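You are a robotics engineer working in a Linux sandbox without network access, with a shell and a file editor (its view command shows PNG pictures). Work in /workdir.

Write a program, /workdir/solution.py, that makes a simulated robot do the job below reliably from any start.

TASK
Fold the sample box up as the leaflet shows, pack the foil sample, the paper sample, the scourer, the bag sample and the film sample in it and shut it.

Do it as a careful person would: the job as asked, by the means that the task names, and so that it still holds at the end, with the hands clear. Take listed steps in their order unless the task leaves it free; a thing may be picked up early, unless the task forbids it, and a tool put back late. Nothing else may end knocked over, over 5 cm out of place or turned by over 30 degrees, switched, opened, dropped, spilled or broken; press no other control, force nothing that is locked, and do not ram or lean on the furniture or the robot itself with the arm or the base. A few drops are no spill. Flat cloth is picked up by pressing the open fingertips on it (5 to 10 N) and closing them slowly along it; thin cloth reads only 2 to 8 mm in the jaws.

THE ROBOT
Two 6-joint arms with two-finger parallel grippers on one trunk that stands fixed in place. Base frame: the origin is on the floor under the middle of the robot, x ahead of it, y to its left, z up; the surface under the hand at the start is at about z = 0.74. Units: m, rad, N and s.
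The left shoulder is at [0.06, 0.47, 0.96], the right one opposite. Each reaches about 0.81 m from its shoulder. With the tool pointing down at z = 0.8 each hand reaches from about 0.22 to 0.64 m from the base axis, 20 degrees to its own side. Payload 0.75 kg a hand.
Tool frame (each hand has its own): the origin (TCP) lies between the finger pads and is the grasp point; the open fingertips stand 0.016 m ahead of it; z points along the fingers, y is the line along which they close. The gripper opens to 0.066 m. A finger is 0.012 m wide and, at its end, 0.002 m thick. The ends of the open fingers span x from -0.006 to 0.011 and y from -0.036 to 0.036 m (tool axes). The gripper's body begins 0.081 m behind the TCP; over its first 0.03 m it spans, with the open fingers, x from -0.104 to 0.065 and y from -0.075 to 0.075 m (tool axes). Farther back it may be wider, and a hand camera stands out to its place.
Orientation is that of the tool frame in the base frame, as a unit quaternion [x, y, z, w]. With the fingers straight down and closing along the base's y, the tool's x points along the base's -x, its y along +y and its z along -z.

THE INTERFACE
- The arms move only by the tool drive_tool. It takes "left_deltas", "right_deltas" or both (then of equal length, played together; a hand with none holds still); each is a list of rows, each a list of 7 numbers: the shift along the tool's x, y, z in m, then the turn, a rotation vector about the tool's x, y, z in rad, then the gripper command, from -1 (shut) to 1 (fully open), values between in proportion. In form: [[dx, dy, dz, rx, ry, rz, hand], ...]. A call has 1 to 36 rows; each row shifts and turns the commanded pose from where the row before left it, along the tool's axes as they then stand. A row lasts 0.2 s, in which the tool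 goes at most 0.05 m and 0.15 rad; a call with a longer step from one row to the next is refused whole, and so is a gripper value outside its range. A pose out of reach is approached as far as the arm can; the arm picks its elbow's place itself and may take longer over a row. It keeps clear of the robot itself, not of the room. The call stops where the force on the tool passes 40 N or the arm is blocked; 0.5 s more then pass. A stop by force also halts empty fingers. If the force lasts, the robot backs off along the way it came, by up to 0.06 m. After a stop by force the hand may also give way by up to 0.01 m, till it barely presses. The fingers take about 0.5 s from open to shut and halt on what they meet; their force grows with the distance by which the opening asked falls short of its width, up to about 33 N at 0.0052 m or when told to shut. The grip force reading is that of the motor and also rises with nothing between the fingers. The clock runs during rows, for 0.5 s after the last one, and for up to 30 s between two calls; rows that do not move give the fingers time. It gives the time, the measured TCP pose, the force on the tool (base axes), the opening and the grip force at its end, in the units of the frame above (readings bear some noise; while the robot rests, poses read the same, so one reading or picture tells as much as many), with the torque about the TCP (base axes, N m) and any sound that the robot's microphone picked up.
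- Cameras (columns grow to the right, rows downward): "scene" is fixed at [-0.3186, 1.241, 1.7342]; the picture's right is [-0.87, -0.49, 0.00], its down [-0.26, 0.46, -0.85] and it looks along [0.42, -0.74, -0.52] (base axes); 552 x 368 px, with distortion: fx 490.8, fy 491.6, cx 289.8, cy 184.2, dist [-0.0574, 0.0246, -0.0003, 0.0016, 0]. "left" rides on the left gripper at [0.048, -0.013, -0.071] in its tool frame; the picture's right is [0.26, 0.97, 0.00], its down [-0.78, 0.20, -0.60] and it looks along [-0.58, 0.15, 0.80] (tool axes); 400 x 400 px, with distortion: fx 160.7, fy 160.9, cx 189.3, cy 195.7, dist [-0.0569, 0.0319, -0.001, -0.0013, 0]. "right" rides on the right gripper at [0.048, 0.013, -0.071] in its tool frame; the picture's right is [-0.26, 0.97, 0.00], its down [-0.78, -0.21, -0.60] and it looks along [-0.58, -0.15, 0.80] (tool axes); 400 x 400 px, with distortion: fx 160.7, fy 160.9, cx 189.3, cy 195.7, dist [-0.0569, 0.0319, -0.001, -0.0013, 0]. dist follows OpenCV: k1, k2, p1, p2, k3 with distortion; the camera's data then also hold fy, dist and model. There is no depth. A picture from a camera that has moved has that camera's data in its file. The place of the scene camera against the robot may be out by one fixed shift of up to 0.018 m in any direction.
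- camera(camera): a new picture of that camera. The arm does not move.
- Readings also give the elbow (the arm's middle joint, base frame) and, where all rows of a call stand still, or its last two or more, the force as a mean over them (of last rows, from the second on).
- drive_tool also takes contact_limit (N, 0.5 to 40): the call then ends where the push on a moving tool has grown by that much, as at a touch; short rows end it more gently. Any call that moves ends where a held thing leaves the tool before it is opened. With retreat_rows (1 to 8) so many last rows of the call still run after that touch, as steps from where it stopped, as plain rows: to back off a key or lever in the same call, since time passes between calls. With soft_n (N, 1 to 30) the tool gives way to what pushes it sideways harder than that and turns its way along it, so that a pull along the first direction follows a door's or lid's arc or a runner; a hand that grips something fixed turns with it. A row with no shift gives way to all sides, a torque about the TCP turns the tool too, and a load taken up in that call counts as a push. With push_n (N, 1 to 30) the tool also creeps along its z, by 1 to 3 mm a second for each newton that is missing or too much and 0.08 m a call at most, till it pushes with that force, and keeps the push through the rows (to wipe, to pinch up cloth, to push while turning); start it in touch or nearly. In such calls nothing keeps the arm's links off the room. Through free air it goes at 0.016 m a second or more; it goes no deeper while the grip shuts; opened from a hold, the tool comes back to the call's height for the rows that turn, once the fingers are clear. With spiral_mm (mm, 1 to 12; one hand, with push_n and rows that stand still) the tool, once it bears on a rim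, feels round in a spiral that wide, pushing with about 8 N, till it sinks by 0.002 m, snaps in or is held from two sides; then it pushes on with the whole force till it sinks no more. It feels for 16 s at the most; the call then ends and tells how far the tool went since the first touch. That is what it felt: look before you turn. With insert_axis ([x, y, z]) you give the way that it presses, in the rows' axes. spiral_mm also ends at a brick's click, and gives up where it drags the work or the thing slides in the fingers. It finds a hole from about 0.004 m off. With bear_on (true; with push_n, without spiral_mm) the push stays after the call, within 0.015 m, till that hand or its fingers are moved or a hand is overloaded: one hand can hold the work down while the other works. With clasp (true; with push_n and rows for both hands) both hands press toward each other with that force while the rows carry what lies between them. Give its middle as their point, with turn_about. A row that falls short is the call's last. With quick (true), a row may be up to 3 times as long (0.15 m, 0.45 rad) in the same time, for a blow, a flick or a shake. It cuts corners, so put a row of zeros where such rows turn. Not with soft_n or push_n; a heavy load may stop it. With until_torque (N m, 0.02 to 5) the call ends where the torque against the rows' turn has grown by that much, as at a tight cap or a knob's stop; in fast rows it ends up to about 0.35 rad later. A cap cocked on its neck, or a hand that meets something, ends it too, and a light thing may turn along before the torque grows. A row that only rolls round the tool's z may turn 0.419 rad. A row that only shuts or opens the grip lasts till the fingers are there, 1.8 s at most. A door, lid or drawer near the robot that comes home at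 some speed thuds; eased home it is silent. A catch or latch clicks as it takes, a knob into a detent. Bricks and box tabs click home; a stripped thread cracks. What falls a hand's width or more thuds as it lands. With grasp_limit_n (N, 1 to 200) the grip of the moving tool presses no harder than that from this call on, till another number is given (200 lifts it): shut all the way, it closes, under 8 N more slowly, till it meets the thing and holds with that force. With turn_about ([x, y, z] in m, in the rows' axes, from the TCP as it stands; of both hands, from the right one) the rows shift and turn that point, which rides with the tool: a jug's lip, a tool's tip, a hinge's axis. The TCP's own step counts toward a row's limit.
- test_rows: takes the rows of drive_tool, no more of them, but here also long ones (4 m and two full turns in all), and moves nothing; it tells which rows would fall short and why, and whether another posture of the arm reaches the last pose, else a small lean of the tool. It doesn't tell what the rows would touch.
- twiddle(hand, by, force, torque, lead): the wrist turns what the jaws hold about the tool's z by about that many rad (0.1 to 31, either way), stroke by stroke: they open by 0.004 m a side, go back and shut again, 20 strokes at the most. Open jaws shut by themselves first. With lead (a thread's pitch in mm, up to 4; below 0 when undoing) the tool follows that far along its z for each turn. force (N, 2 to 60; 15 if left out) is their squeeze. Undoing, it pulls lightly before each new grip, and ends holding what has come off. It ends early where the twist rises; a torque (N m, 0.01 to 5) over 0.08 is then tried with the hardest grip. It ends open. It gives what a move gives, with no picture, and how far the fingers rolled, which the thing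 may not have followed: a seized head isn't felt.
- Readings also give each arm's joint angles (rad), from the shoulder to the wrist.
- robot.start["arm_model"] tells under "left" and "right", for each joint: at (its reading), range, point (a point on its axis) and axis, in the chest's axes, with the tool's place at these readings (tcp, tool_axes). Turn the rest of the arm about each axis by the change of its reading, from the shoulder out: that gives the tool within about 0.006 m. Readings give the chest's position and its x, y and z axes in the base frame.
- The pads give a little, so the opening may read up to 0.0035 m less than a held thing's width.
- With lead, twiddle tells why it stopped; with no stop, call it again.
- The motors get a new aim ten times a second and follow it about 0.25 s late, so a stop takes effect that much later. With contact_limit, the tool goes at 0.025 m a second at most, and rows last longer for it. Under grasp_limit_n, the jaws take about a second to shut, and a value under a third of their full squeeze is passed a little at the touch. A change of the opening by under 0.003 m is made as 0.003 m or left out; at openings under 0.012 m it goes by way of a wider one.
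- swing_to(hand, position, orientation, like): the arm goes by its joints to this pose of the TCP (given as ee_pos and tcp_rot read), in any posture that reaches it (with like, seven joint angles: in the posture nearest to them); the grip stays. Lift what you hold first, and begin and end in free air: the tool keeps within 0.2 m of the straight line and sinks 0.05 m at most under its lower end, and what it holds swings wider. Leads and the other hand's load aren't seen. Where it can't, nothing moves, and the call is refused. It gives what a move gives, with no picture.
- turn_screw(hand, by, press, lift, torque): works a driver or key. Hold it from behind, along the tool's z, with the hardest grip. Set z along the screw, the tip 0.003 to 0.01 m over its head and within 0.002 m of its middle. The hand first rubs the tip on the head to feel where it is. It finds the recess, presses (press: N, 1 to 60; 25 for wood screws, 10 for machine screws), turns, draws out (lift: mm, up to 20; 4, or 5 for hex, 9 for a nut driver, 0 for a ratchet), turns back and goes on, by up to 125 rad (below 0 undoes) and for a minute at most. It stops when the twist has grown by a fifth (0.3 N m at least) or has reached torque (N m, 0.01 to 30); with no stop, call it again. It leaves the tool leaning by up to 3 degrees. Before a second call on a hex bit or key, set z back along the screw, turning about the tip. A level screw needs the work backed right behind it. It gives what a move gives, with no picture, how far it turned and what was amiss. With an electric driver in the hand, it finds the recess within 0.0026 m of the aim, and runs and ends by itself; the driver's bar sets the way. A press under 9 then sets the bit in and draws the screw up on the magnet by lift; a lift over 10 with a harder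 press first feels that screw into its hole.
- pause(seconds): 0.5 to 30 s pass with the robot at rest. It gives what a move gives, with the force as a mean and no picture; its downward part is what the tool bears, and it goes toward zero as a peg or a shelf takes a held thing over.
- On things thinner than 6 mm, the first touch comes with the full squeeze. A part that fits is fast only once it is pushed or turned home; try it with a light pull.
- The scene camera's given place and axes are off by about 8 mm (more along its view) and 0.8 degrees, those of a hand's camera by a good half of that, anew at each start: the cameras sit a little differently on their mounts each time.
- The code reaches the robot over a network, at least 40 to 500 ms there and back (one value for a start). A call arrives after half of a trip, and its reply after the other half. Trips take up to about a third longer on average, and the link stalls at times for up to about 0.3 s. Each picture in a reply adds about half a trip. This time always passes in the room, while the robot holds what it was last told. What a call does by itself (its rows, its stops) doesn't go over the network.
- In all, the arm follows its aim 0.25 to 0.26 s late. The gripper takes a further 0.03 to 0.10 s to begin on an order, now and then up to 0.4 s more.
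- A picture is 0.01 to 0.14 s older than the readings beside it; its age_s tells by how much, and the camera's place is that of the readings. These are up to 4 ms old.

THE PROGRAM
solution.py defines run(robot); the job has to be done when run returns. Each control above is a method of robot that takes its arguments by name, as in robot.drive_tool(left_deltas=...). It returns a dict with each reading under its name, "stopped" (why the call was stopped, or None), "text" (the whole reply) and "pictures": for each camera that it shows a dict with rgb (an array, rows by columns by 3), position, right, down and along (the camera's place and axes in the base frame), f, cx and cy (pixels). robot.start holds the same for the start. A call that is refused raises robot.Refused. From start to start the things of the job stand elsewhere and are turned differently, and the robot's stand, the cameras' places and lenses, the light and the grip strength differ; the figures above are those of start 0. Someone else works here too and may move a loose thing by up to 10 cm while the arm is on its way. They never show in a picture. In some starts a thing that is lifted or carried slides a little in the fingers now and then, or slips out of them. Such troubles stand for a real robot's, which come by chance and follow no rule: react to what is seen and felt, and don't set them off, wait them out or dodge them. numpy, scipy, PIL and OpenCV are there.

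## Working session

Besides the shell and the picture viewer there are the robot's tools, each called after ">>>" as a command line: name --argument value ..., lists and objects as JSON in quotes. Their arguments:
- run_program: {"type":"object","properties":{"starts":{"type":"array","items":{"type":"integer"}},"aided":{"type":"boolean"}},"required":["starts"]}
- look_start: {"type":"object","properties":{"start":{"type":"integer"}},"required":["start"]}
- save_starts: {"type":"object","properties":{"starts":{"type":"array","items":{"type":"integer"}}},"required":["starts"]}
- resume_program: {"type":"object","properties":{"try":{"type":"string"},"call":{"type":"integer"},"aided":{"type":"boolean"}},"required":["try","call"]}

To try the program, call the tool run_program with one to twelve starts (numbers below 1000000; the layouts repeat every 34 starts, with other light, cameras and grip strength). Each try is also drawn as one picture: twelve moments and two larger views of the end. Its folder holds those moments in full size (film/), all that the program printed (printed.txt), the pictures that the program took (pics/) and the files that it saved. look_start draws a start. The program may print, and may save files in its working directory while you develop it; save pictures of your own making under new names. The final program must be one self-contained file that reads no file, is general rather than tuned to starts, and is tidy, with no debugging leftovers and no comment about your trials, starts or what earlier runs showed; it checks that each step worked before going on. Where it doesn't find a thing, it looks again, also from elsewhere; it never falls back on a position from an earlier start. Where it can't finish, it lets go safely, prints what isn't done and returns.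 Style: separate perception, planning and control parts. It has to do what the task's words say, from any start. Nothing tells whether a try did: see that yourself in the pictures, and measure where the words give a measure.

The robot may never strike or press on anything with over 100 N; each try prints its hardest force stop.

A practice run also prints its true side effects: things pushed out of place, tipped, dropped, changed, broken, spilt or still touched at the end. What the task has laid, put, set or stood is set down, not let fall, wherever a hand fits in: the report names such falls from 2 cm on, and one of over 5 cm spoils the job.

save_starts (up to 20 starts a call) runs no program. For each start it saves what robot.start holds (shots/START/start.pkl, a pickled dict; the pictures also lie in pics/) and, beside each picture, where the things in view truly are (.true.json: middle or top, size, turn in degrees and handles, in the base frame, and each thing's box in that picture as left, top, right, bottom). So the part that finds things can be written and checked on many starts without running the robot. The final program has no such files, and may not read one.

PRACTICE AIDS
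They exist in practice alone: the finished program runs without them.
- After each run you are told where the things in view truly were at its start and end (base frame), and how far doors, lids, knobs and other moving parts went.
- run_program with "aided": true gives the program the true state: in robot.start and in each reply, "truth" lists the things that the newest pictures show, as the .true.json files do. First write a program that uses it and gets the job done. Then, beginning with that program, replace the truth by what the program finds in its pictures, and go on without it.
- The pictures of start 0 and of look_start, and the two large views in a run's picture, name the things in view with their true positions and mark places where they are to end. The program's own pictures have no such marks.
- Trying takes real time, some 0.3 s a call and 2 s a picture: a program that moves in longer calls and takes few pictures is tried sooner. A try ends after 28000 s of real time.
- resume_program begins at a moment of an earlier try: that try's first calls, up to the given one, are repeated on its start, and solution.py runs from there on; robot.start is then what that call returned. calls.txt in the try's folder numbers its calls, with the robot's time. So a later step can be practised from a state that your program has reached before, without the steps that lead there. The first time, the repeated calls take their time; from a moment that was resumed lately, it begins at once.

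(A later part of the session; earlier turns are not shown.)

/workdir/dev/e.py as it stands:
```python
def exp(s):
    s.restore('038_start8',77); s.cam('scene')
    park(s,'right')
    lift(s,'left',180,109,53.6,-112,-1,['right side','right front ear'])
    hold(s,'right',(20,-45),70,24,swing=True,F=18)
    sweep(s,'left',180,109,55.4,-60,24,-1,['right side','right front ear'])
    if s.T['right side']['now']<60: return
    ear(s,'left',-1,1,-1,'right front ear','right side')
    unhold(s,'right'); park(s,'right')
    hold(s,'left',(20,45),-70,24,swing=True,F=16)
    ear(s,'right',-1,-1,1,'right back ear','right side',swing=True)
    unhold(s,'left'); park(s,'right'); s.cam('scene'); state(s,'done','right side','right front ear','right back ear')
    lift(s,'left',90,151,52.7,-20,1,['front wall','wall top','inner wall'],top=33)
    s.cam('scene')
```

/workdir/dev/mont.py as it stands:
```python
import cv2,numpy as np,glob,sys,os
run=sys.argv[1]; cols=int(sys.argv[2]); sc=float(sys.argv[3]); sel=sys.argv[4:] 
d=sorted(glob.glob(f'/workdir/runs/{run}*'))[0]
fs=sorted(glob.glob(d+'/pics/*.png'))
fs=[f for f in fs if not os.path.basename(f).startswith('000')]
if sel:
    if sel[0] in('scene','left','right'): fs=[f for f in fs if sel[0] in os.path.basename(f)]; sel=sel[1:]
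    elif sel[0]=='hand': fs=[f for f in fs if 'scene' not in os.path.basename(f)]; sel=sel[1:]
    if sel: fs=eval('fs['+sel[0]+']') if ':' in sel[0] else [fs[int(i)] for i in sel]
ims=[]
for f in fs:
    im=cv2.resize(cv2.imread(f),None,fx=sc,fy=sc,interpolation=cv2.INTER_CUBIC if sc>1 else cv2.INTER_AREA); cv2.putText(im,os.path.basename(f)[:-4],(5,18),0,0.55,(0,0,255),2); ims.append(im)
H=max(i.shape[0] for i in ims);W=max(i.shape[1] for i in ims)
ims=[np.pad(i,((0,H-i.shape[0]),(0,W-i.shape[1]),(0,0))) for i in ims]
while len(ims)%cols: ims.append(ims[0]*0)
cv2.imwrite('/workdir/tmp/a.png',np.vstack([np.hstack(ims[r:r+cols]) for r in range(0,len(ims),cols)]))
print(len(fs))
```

View /workdir/tmp/a.png

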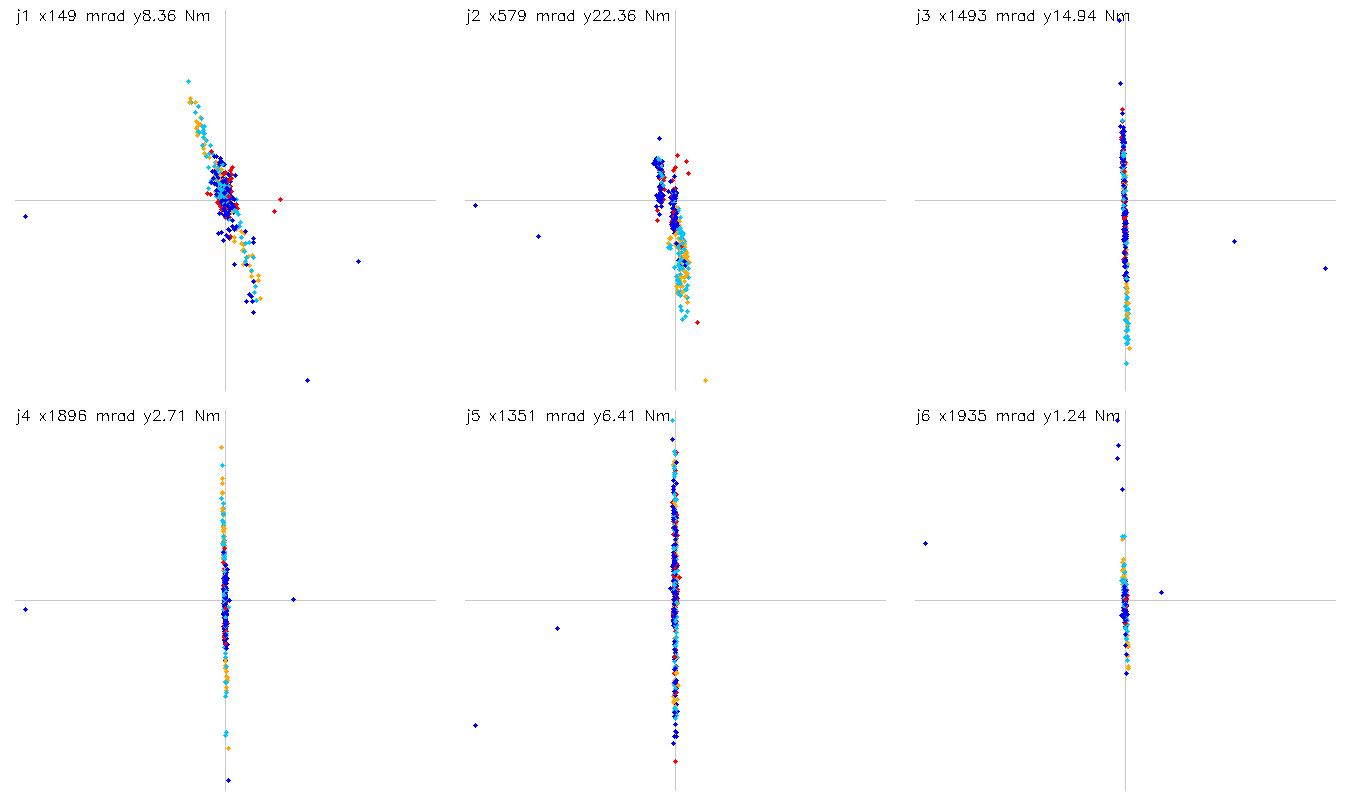

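```bash
cd /workdir; ls; ls dev tmp | head -80; cat mk.sh rep.sh; wc -l dev/*.py
```

```text
dev
mk.sh
pics
rep.sh
runs
shots
solution.py
start0
tmp
dev:
base.py
bundle.py
bundle2.py
dry.py
e.py
flat.py
h1.py
lib0.py
mont.py
rect.py
tmpl.py

tmp:
a.png
cal5.pkl
cal8.pkl
dry
geo.py
kp.npy
kp.py
kp2.py
kp3.py
lay.py
left.png
m0.png
m1.png
m2.png
right.png
scene.png
t.py
t2.py
t3.py
t4.py
cat dev/base.py dev/h1.py dev/e.py > solution.py
d=$(ls -d /workdir/runs/* | tail -1); cat $d/out.txt; python3 /workdir/dev/mont.py $(basename $d) ${1:-4} ${2:-1} $3 $4 $5 $6 $7 $8 $9
   63 dev/base.py
   33 dev/bundle.py
   38 dev/bundle2.py
   34 dev/dry.py
   14 dev/e.py
   72 dev/flat.py
  224 dev/h1.py
   15 dev/lib0.py
   17 dev/mont.py
   23 dev/rect.py
   29 dev/tmpl.py
  562 total
```

```bash
cd /workdir; cat dev/base.py; cat dev/h1.py
```

```text
import numpy as np, cv2, pickle, time
from scipy.spatial.transform import Rotation as Rot
from scipy.ndimage import map_coordinates
np.set_printoptions(precision=3,suppress=True,linewidth=200)
TABLE=0.74
def rot(axis,deg):
    a=np.radians(deg); c,s=np.cos(a),np.sin(a)
    if axis=='x': return np.array([[1,0,0],[0,c,-s],[0,s,c]])
    if axis=='y': return np.array([[c,0,s],[0,1,0],[-s,0,c]])
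    return np.array([[c,-s,0],[s,c,0],[0,0,1.]])
def expm(w): return cv2.Rodrigues(np.asarray(w,float))[0]
def logm(R): return Rot.from_matrix(R).as_rotvec()
def frame(R=None,p=(0,0,0)):
    T=np.eye(4); T[:3,3]=p
    if R is not None: T[:3,:3]=R
    return T
def inv(T): return frame(T[:3,:3].T,-T[:3,:3].T@T[:3,3])
def apply(T,P): return np.asarray(P)@T[:3,:3].T+T[:3,3]
DOWN=np.diag([-1.,1,-1])
SIGN={'left':-1,'right':1}
SHOULDER={'left':np.array([0.06,0.47,0.96]),'right':np.array([0.06,-0.47,0.96])}
UPPER=np.array([0.05955,0,0.3]); FORE=0.3; HAND=0.1998
LIM=np.array([[-3.054,3.054],[-1.815,1.2217],[0.035,3.106],[-3.054,3.054],[-1.8326,2.199],[-3.054,3.054]])
def _ry(a): c,s=np.cos(a),np.sin(a); return np.array([[c,0,s],[0,1,0],[-s,0,c]])
def _rz(a): c,s=np.cos(a),np.sin(a); return np.array([[c,-s,0],[s,c,0],[0,0,1.]])
def chain(h,q):
    s=SIGN[h]; R1=_rz(s*q[0]); p0=SHOULDER[h]
    p1=p0+R1@_ry(q[1])@UPPER; R3=R1@_ry(q[1]+q[2]); p2=p1+FORE*R3[:,2]
    R4=R3@_rz(s*q[3]); R=R4@_ry(q[4])@_rz(s*q[5])
    axes=np.array([s*R1[:,2],R1[:,1],R1[:,1],s*R3[:,2],R4[:,1],s*R[:,2]])
    return frame(R,p2+HAND*R[:,2]),np.array([p0,p0,p1,p2,p2,p2]),axes
def fk(h,q): return chain(h,q)[0]
def jac(h,q):
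    T,P,A=chain(h,q); return np.vstack([np.cross(A,T[:3,3]-P).T,A.T])
def ik(h,T,near=None):
    s=SIGN[h]; w=T[:3,3]-HAND*T[:3,2]-SHOULDER[h]; d=np.linalg.norm(w); u=np.linalg.norm(UPPER)
    if d>u+FORE-1e-4: return None
    az=np.arctan2(w[1],w[0]); off=np.arctan2(UPPER[0],UPPER[2])
    bend=np.arccos(np.clip((d*d-u*u-FORE**2)/(2*u*FORE),-1,1))
    a1=np.arctan2(np.hypot(w[0],w[1]),w[2])-np.arctan2(FORE*np.sin(bend),u+FORE*np.cos(bend))
    M=(_rz(az)@_ry(a1+bend)).T@T[:3,:3]
    sols=[]
    for k in (1,-1):
        q=np.array([s*az,a1-off,bend+off,s*np.arctan2(k*M[1,2],k*M[0,2]),k*np.arccos(np.clip(M[2,2],-1,1)),s*np.arctan2(k*M[2,1],-k*M[2,0])])
        sols.append(q)
    if near is None: return sols[0]
    return min(sols,key=lambda q:np.abs(q-near).max())
def margin(q): return -1 if q is None else min((q-LIM[:,0]).min(),(LIM[:,1]-q).min())
def pose(r,h): return frame(Rot.from_quat(r[h+'_tcp_rot']).as_matrix(),r[h+'_ee_pos'])
def joints(r,h): return np.delete(np.array(r[h+'_joint angles']),2)
def rows_to(T0,T1,g,n):
    R=T0[:3,:3]; w=logm(R.T@T1[:3,:3])/n; d=(T1[:3,3]-T0[:3,3])/n; out=[]
    for i in range(n):
        out.append([float(v) for v in np.r_[R.T@d,w,g]]); R=R@expm(w)
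    return out
def nrows(T0,T1,step=0.04,turn=0.13):
    return int(max(1,np.ceil(np.linalg.norm(T1[:3,3]-T0[:3,3])/step),np.ceil(np.linalg.norm(logm(T0[:3,:3].T@T1[:3,:3]))/turn)))
def cam_frame(c):
    R=np.array([c['right'],c['down'],c['along']],float).T; U,_,V=np.linalg.svd(R); return frame(U@V,c['position'])
def project(c,q):
    z=np.maximum(q[...,2],1e-3); x=np.clip(q[...,0]/z,-2,2);y=np.clip(q[...,1]/z,-2,2)
    k1,k2,p1,p2,k3=c['dist']; r2=x*x+y*y; s=1+k1*r2+k2*r2*r2+k3*r2**3
    return np.stack([c['f']*(x*s+2*p1*x*y+p2*(r2+2*x*x))+c['cx'],c['fy']*(y*s+p1*(r2+2*y*y)+2*p2*x*y)+c['cy']],-1)
CAL8={'left':np.r_[np.radians([0.8,-0.1,0,-3.5,1.6,-4.9,.1,0,0]),.0055,-.0031,-.003,np.radians([.4,-.1,-.2]),.0047,-.0059,-.0014],
 'right':np.r_[np.radians([1.2,0,-.6,-4,-2.3,-3.4,.7,0,0]),.0027,-.0001,.0023,np.radians([-.4,.3,.1]),-.0104,.0017,-.0002]}
def mount(h):
    s=-SIGN[h]; return cam_frame(dict(right=[.2563*s,.9666,0],down=[-.7763,.2052*s,-.596],along=[-.576,.1528*s,.803],position=[.0477,-.0126*s,-.0712]))
def aim(az,lean,spin=0,side=0):
    """fingers point toward azimuth az, leaning lean deg from straight down; spin about the fingers"""
    return rot('z',az)@rot('x',side)@rot('y',-lean)@DOWN@rot('z',spin)
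KP=np.array([50,265,227,10,37,10.])
def grav(h,q):
    T,P,A=chain(h,q)
    pts=[(0.5*(P[1]+P[2]),0.8,1),(0.5*(P[2]+P[3]),0.9,2),(P[3]+0.07*T[:3,2],0.8,4)]
    return np.array([sum(np.cross(p-P[j],[0,0,-9.8*m])@A[j] for p,m,k in pts if k>=j or k==4) for j in range(6)])
def lead(h,q,z,F=np.zeros(3)):
    G=grav(h,q); tau=jac(h,q)[:3].T@F
    bias=np.array([0,-5.5-2.4*G[1],-4.7,-20*G[3],-1.2-12*G[4],0]); fr=np.array([2.8,7.5+1.6*abs(G[1]-tau[1]),7.5,2.8,4.4,2.8])
    if F.any(): fr*=0.6
    return (bias+z*fr)/1000+tau/KP
def interp(T0,T1,t): return frame(T0[:3,:3]@expm(t*logm(T0[:3,:3].T@T1[:3,:3])),T0[:3,3]*(1-t)+T1[:3,3]*t)
class H:
    def __init__(s,robot,cal=CAL8):
        s.robot=robot; s.r=robot.start; s.cal=cal; s.cmd={h:pose(s.r,h) for h in SIGN}; s.g={h:1 if s.r[h+'_finger_gap']>0.06 else -1 for h in SIGN}; s.log=[]; s.T={}; s.note(s.r); s.out=open('out.txt','w'); s.goal={h:s.true(h) for h in SIGN}
        s.z={h:np.zeros(6) for h in SIGN}; s.qd={h:s.q(h) for h in SIGN}; s.F={h:np.zeros(3) for h in SIGN}; s.trim={h:np.zeros(6) for h in SIGN}; s.n0=0
    def restore(s,run,n):
        L=pickle.load(open('/workdir/runs/%s/log.pkl'%run,'rb')); e=[e for e in L if e[4]==n][0]
        s.cmd,s.g,s.goal,s.z,s.qd,s.F,s.trim,T=e[3]; s.T={**T,**s.T}; s.n0=n; s.r=[x for x in L if x[4]<=n and 'time' in x[2]][-1][2]
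    def p(s,*a): print(*a,file=s.out,flush=True)
    def note(s,r):
        for t in r.get('truth',[]): s.T[t['name'].replace('sample box ','')]=t
        s.fresh=[t['name'].replace('sample box ','') for t in r.get('truth',[])]
    def base(s,h):
        x=s.cal[h]; S=frame(p=SHOULDER[h]); return S@frame(expm(x[12:15]),x[15:18])@inv(S)
    def q(s,h): return joints(s.r,h)
    def true(s,h): return s.base(h)@fk(h,s.q(h)+s.cal[h][:6])
    def motor(s,h,T,near):
        q=ik(h,inv(s.base(h))@T,near)
        if q is None or margin(q-s.cal[h][:6])<0.01: raise Exception('unreachable %s %s %s'%(h,T[:3,3],q))
        return q-s.cal[h][:6]
    def call(s,name,**k):
        import copy
        r=getattr(s.robot,name)(**k); s.note(r)
        if 'time' in r: s.r=r
        s.log.append((name,k,r,copy.deepcopy((s.cmd,s.g,s.goal,s.z,s.qd,s.F,s.trim,s.T)),s.n0+len(s.log)+1)); return r
    def cam(s,*hs):
        for h in hs: s.call('camera',camera=h)
    def swing(s,h,T,like=None):
        q=s.motor(h,T,like); C=fk(h,q); s.z[h]=np.sign(q-s.q(h)); s.cmd[h]=C; s.goal[h]=T; s.qd[h]=q; s.F[h]=np.zeros(3); s.trim[h]=np.zeros(6)
        r=s.call('swing_to',hand=h,position=C[:3,3].tolist(),orientation=Rot.from_matrix(C[:3,:3]).as_quat().tolist(),like=np.insert(q,2,0).tolist())
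        if r['stopped']: raise Exception(r['stopped'])
    def move(s,left=None,right=None,gl=None,gr=None,fl=None,fr=None,step=0.028,turn=0.1,wait=0,**kw):
        W={h:(w if isinstance(w,list) else [w]) for h,w in (('left',left),('right',right)) if w is not None}
        for h,g,f in (('left',gl,fl),('right',gr,fr)):
            if g is not None: s.g[h]=g
            if f is not None: s.F[h]=np.array(f,float)
            if (g is not None or f is not None) and h not in W: W[h]=[s.goal[h]]
        path={h:[] for h in W}
        for i in range(max(len(w) for w in W.values())):
            C={h:W[h][min(i,len(W[h])-1)] for h in W}; n=max(nrows(s.goal[h],C[h],step,turn) for h in W)
            for h in W: path[h]+=[interp(s.goal[h],C[h],(k+1)/n) for k in range(n)]; s.goal[h]=C[h]
        cs={h:[] for h in W}
        for h in W:
            for k,T in enumerate(path[h]):
                q=s.motor(h,T,s.qd[h]); s.z[h]=np.clip(s.z[h]+(q-s.qd[h])/0.0015,-1,1)
                for qq in ([s.qd[h],q] if k==0 else [q]):
                    cs[h].append(fk(h,qq+lead(h,qq,s.z[h],s.F[h])+s.trim[h]))
                s.qd[h]=q
        rows={h:[] for h in W}
        for k in range(len(cs[list(W)[0]])):
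            n=max(nrows(s.cmd[h],cs[h][k],0.048,0.145) for h in W)
            for h in W: rows[h]+=rows_to(s.cmd[h],cs[h][k],s.g[h],n); s.cmd[h]=cs[h][k]
        for h in W: rows[h]+=[[0]*6+[s.g[h]]]*wait
        N=len(rows[list(W)[0]])
        for i in range(0,N,36):
            r=s.call('drive_tool',**{h+'_deltas':rows[h][i:i+36] for h in W},**kw)
            if r['stopped'] or 'out of reach' in r['text']:
                s.p('STOP',r['stopped'],[l for l in r['text'].split('\n') if 'reach' in l])
                for h in W: s.cmd[h]=pose(r,h); s.qd[h]=s.q(h); s.goal[h]=s.true(h)
                if 'force' in (r['stopped'] or ''): raise Exception('force')
                break
        return r
    def settle(s,*hs,tol=0.0012,n=3):
        for i in range(n):
            bad=[h for h in hs if np.linalg.norm((s.true(h)-s.goal[h])[:3,3])>tol]
            if not bad: break
            for h in bad: s.trim[h]+=0.8*(s.qd[h]-s.q(h)); s.qd[h]=s.q(h)
            s.move(**{h:s.goal[h] for h in bad})
    def box(s):
        b=s.T['sample box']; return frame(rot('z',(b['yaw']+360)%360-180),[*b['centre'][:2],TABLE])
    def show(s,tag,B,hands=SIGN,parts=(),y=0):
        t=''; f=lambda v,d=0:'('+' '.join('%.*f'%(d,x) for x in v)+')'
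        for h in hands:
            T=s.true(h); t+=' %s tip%s err%s F%s g%.0f'%(h[0],f(apply(inv(B)@T,[0.0,y,0.016])*1000),f(B[:3,:3].T@(T-s.goal[h])[:3,3]*1000),f(B[:3,:3].T@s.r[h+'_ft_force']),s.r[h+'_finger_gap']*1000)
        b=s.T['sample box']; ab=lambda n:''.join(w[0] for w in n.split())+('d' if n=='lid' else '')
        s.p('#%d %s t%.0f'%(s.n0+len(s.log),tag,s.r['time']),t,'box',f(apply(inv(B),b['centre'])*1000),b['yaw'],b['tilt'],' '.join('%s=%.0f%s'%(ab(n),s.T[n]['now'],'' if n in s.fresh else '?') for n in parts if n in s.T),*[l for l in s.r['text'].split('\n') if 'sound' in l or 'heard' in l])
def run(robot):
    s=H(robot)
    try: exp(s)
    except Exception as e:
        if type(robot).__name__=='Mock': raise
        s.p('EXC',e); s.cam('scene','left','right')
    finally: pickle.dump(s.log,open('log.pkl','wb'))
def tip(B,p,R,y=0,x=0.0):
    R=B[:3,:3]@R; return frame(R,apply(B,np.array(p)/1000)-R@[x,y,0.016])
def straddle(B,out,p,phi,beta,gap,flip,ref='in'):
    """p=(outward,along,z) mm of the inner ('in') or outer finger's lowest tip corner; phi raises the outer finger; beta leans about the closing axis"""
    L=B@frame(rot('z',out)); y=np.array([flip,0,0.]); z=np.array([0,0,-1.]); R0=np.array([np.cross(y,z),y,z]).T
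    R=rot('y',-phi)@rot('x',beta)@R0
    xc=0.0085 if R[2,0]<-0.02 else (-0.0005 if R[2,0]>0.02 else 0.004)
    return tip(L,p,R,(-1 if ref=='in' else 1)*flip*(gap+1)/2000,xc)
def G(gap): return float(np.clip(gap/33-1,-1,1))

def path(s,h,items,F=None,wait=0,**kw):
    """items: (pose,gap mm) one per row"""
    if F is not None: s.F[h]=np.array(F,float)
    rows=[]
    for k,(T,gap) in enumerate(items):
        q=s.motor(h,T,s.qd[h]); s.z[h]=np.clip(s.z[h]+(q-s.qd[h])/0.0015,-1,1)
        C=fk(h,q+lead(h,q,s.z[h],s.F[h])+s.trim[h]); s.qd[h]=q; s.goal[h]=T; s.g[h]=G(gap)
        rows+=rows_to(s.cmd[h],C,s.g[h],nrows(s.cmd[h],C,0.048,0.145)); s.cmd[h]=C
    rows+=[[0]*6+[s.g[h]]]*wait
    for i in range(0,len(rows),36):
        r=s.call('drive_tool',**{h+'_deltas':rows[i:i+36]},**kw)
        if r['stopped'] or 'out of reach' in r['text']:
            s.p('STOP',r['stopped'],[l for l in r['text'].split('\n') if 'reach' in l]); s.cmd[h]=pose(r,h); s.qd[h]=s.q(h); s.goal[h]=s.true(h)
            if 'force' in (r['stopped'] or ''): raise Exception('force')
            break
    return r
H.path=path

def land(s,h,P,zs,gap=66):
    for i,z in enumerate(zs):
        s.move(**{h:P(z)},step=0.025 if i==0 else 0.006)
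        if i<len(zs)-1: s.trim[h]+=0.8*(s.qd[h]-s.q(h)); s.qd[h]=s.q(h)
def hold(s,h,p,az,lean,spin=0,F=14,swing=False,gap=60):
    B=s.box(); R=aim(az,lean,spin); P=lambda z: tip(B,[p[0],p[1],z],R,0,0.0085 if R[2,0]<0 else -0.0005)
    s.g[h]=G(gap)
    if swing: s.swing(h,P(110))
    else: s.move(**{h:P(110)})
    s.move(**{h:P(3)},step=0.025); s.path(h,[(P(3),gap)],[0,0,-F]); return P
def unhold(s,h,z=0.09):
    T=s.true(h); s.path(h,[(s.goal[h],(s.g[h]+1)*33)],[0,0,0]); s.move(**{h:frame(p=[0,0,z])@s.goal[h]})
def rep(s,B,t,h,*parts):
    b=s.T['sample box']; s.p('#%d'%(s.n0+len(s.log)),t,'F',np.round(s.r[h+'_ft_force']),'g%.1f/%.0f'%(s.r[h+'_finger_gap']*1000,s.r[h+'_grasp_force']),[s.T[p]['now'] if p in s.fresh else None for p in parts],np.round(apply(inv(B),b['centre'])*1000),b['yaw'],b['tilt'],*[l for l in s.r['text'].split('\n') if 'sound' in l or 'heard' in l])
def spheres(T,gap,h=None,q=None):
    L=[]
    for k in (1,-1):
        y=gap/2
        L+=[(4,k*(y+2),11,5.5),(4,k*(y+4),0,8),(3,k*(y+7),-14,12),(3,k*(y+10),-30,17)]+[(x,k*(y+12),z,17) for x in (-10,14) for z in (-48,-66)]
    L+=[(x,y,-88,16) for x in (-12,12) for y in np.linspace(-62,62,7)]
    L+=[(55,0,-82,24),(33,0,-90,20),(-70,0,-108,28),(-95,0,-120,30),(-45,0,-100,22),(-12,0,-125,36),(-12,0,-160,36),(0,0,-200,40)]
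    L=np.array(L)/1000; P=apply(T,L[:,:3]); r=L[:,3]
    if q is not None:
        J=chain(h,q)[1]; P=np.vstack([P]+[J[3]+(J[2]-J[3])*t for t in np.linspace(.1,1,8)]); r=np.r_[r,[0.036]*8]
    return P,r
def apart(s):
    (P,r),(Q,t)=[spheres(s.true(h),s.r[h+'_finger_gap']*1000,h,s.q(h)) for h in SIGN]
    return (np.linalg.norm(P[:,None]-Q,axis=2)-r[:,None]-t).min()*1000
def rep(s,B,t,h,*parts):
    b=s.T['sample box']; s.p('#%d'%(s.n0+len(s.log)),t,'F',np.round(s.r[h+'_ft_force']),'g%.1f/%.0f'%(s.r[h+'_finger_gap']*1000,s.r[h+'_grasp_force']),[s.T[p]['now'] if p in s.fresh else None for p in parts],np.round(apply(inv(B),b['centre'])*1000),b['yaw'],b['tilt'],'ap%.0f'%apart(s),'tip',np.round(apply(inv(B)@s.true(h),[0.004,0,.016])*1000),*[l for l in s.r['text'].split('\n') if 'sound' in l or 'heard' in l])
PARK={'left':frame(aim(-30,10,0),[0.36,0.33,0.98]),'right':frame(aim(30,10,0),[0.36,-0.33,0.98])}
def park(s,h): s.swing(h,PARK[h])
def state(s,t,*parts,h=None):
    b=s.T['sample box']; ab=lambda n:''.join(w[0] for w in n.split())+('d' if n=='lid' else '')
    x=''
    if h: x=' %s(%.0f %.0f %.0f) g%.0f F(%.0f %.0f %.0f) ap%.0f'%(h[0],*apply(inv(s.box())@s.true(h),[.004,0,.016])*1000,s.r[h+'_finger_gap']*1000,*s.r[h+'_ft_force'],apart(s))
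    s.p('#%d %s t%.0f'%(s.n0+len(s.log),t,s.r['time']),'[%.0f %.0f %.0f %.0f/%.0f]'%(b['centre'][0]*1000,b['centre'][1]*1000,b['centre'][2]*1000-740,b['yaw']%360-180,b['tilt']),' '.join('%s=%.0f%s'%(ab(n),s.T[n]['now'],'' if n in s.fresh else '?') for n in parts if n in s.T)+x,*[l for l in s.r['text'].split('\n') if 'sound' in l or 'heard' in l])
def drag(s,x,y,yaw,pl=(0,60),pr=(0,-210),F=10):
    B=s.box(); G_=frame(rot('z',yaw),[x,y,TABLE]); p={'left':pl,'right':pr}
    P=lambda h,B,z: tip(B,[*p[h],z],DOWN,0,.004)
    for h in SIGN: s.g[h]=1; s.swing(h,P(h,B,90))
    s.move(left=P('left',B,3),right=P('right',B,3)); s.move(fl=[0,0,-F],fr=[0,0,-F])
    off={h:(s.true(h)-P(h,B,3))[:3,3]*[1,1,0] for h in SIGN}; W={h:frame(p=off[h])@P(h,G_,3) for h in SIGN}
    s.move(**W,step=0.012,turn=0.04); state(s,'drag')
    if type(s.robot).__name__=='Mock': s.T['sample box'].update(centre=[x,y,.741],yaw=yaw-180)
    for i in range(2):
        e={h:(W[h]-s.true(h))[:3,3]*[1,1,0] for h in SIGN}
        if max(np.linalg.norm(v) for v in e.values())<0.004: break
        s.move(**{h:frame(p=np.clip(e[h],-.01,.01))@s.goal[h] for h in SIGN},step=0.008); state(s,'drag')
    for h in SIGN: s.goal[h]=s.true(h); s.qd[h]=s.q(h)
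    s.move(fl=[0,0,0],fr=[0,0,0]); s.move(**{h:frame(p=[0,0,.09])@s.goal[h] for h in SIGN}); state(s,'drag')
def lift(s,h,out,hinge,w,along,flip,parts,lim=8,press=20,clear=3,top=39,swing=True,phi0=-2.8,bias=4,floor=None):
    B=s.box(); a=67-clear-w; s.trim[h]*=0; o=(B@frame(rot('z',out)))[:3,0]
    def P(z,phi,gap=64): return straddle(B,out,[hinge-a,along,z],phi,0,gap,flip)
    s.g[h]=1
    if swing: s.swing(h,P(110,phi0,66))
    land(s,h,lambda z:P(z,phi0,66),(22,11,3))
    s.path(h,[(P(3,phi0,66),66)],[0,0,-press])
    s.path(h,[(P(3,phi0),0)],wait=4,grasp_limit_n=lim*.65); log=['%.1f'%(s.r[h+'_finger_gap']*1000)]
    g=floor or w
    for ps in ((-1,1,3,5,7.5,10,12.5,15),np.arange(18,30.1,3),np.arange(33,top+.1,3)):
        if not len(ps): continue
        s.path(h,[(P(3+2*np.sin(np.radians(max(p,0))),p),g) for p in ps],np.array([0,0,-press*(1 if ps[0]<10 else .9 if ps[0]<25 else .8)])-bias*o,grasp_limit_n=lim)
        log.append('%g: g%.1f/%.0f %s F%.0f'%(ps[-1],s.r[h+'_finger_gap']*1000,s.r[h+'_grasp_force'],'/'.join('%.0f'%s.T[n]['now'] for n in parts),np.linalg.norm(s.r[h+'_ft_force'])))
    s.path(h,[(P(6,top),g),(P(11,top),66),(P(16,top),66),(P(26,top),66)],[0,0,0]); s.move(**{h:P(80,0)}); state(s,' | '.join(log),*parts)
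def fix(s,h,gain=0.8):
    s.trim[h]+=gain*(s.qd[h]-s.q(h)); s.qd[h]=s.q(h)
def sweep(s,h,out,hinge,w,along,beta,flip,parts,phi=-5,pre=5,end=(-36,17),swing=False):
    B=s.box(); th=np.radians(s.T[parts[0]]['now']); s.trim[h]*=0; s.g[h]=1; k=w/55.4
    def Q(u,z,phi=phi): return straddle(B,out,[hinge+u,along,z],phi,beta,66,flip,'out')
    r=lambda t: state(s,t,*parts,h=h)
    z0=max(w*np.sin(th)-13,3+66*np.sin(np.radians(max(phi,0))))
    if swing: s.swing(h,Q(w+8,80))
    else: s.move(**{h:Q(w+8,70)})
    land(s,h,lambda z:Q(w+8,z),(30,z0))
    s.move(**{h:[Q(w*np.cos(th)-pre,z0)]+[Q(w*np.cos(t)-pre,max(z0,min(w*np.sin(t)-13,30*k))) for t in np.radians([25,35,45,60]) if t>th]},step=0.008); r('60')
    fix(s,h,0.6); s.move(**{h:[Q(0,32*k),Q(-20*k,37*k),Q(-31*k,29*k)]},step=0.015); r('140')
    for i in range(3): fix(s,h); s.move(**{h:Q(end[0]*k,end[1]*k)},step=0.01); r('end')
    s.trim[h]*=0; s.move(**{h:[Q(-22*k,42*k),Q(8,44*k),Q(14,85)]},step=0.025); r('off')
def ear(s,h,sx,sy,flip,part,side,beta=22,z=10,swing=False):
    """sx: +1 far, sy: +1 front"""
    B=s.box(); out=0 if sx>0 else 180; s.trim[h]*=0; s.g[h]=1
    def A(u,v,z=z,gap=66,ref='in'): return straddle(B,out,[107.5+u,sx*sy*(85.6+v),z],0,-beta*sx*sy,gap,flip,ref),gap
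    O=lambda u,v,z=z,gap=44: A(u,v,z,gap,'out')
    r=lambda t: state(s,t,part,side,h=h)
    s.g[h]=G(44)
    if swing: s.swing(h,O(24,46,95)[0])
    else: s.move(**{h:O(24,46,95)[0]})
    land(s,h,lambda z:O(24,46,z)[0],(50,z)); r('down')
    s.path(h,[O(*p) for p in ((12,46),(0,46),(-12,44),(-23,38),(-33,28),(-40,16),(-42,4))]); r('90')
    fix(s,h,.6); s.path(h,[O(*p) for p in ((-42,-4),(-41,-10))]); r('110')
    s.trim[h]*=0; s.path(h,[O(*p) for p in ((-42,10),(-42,30),(-42,55),(-20,58),(0,58),(14,58))]); r('back')
    s.path(h,[A(*p,z,56) for p in ((-33,42),(-34,28),(-38,15),(-40,2))]); r('90')
    fix(s,h,.6); s.path(h,[A(*p) for p in ((-39,-9),(-36,-19),(-34,-27))]); r('130')
    fix(s,h,.6); s.path(h,[A(u,v,z,g) for u,v,g in ((-30,-32,56),(-27,-34,44),(-24,-35,32),(-20,-35,22))],wait=4,grasp_limit_n=12); r('crimp'); s.cam('scene')
    s.trim[h]*=0; s.path(h,[A(u,v,zz,g) for u,v,zz,g in ((-28,-32,z,50),(-38,-20,z,66),(-44,0,z,66),(-42,18,z,66),(-42,24,45,66),(-42,24,75,66),(-42,24,100,66))]); r('off')
```

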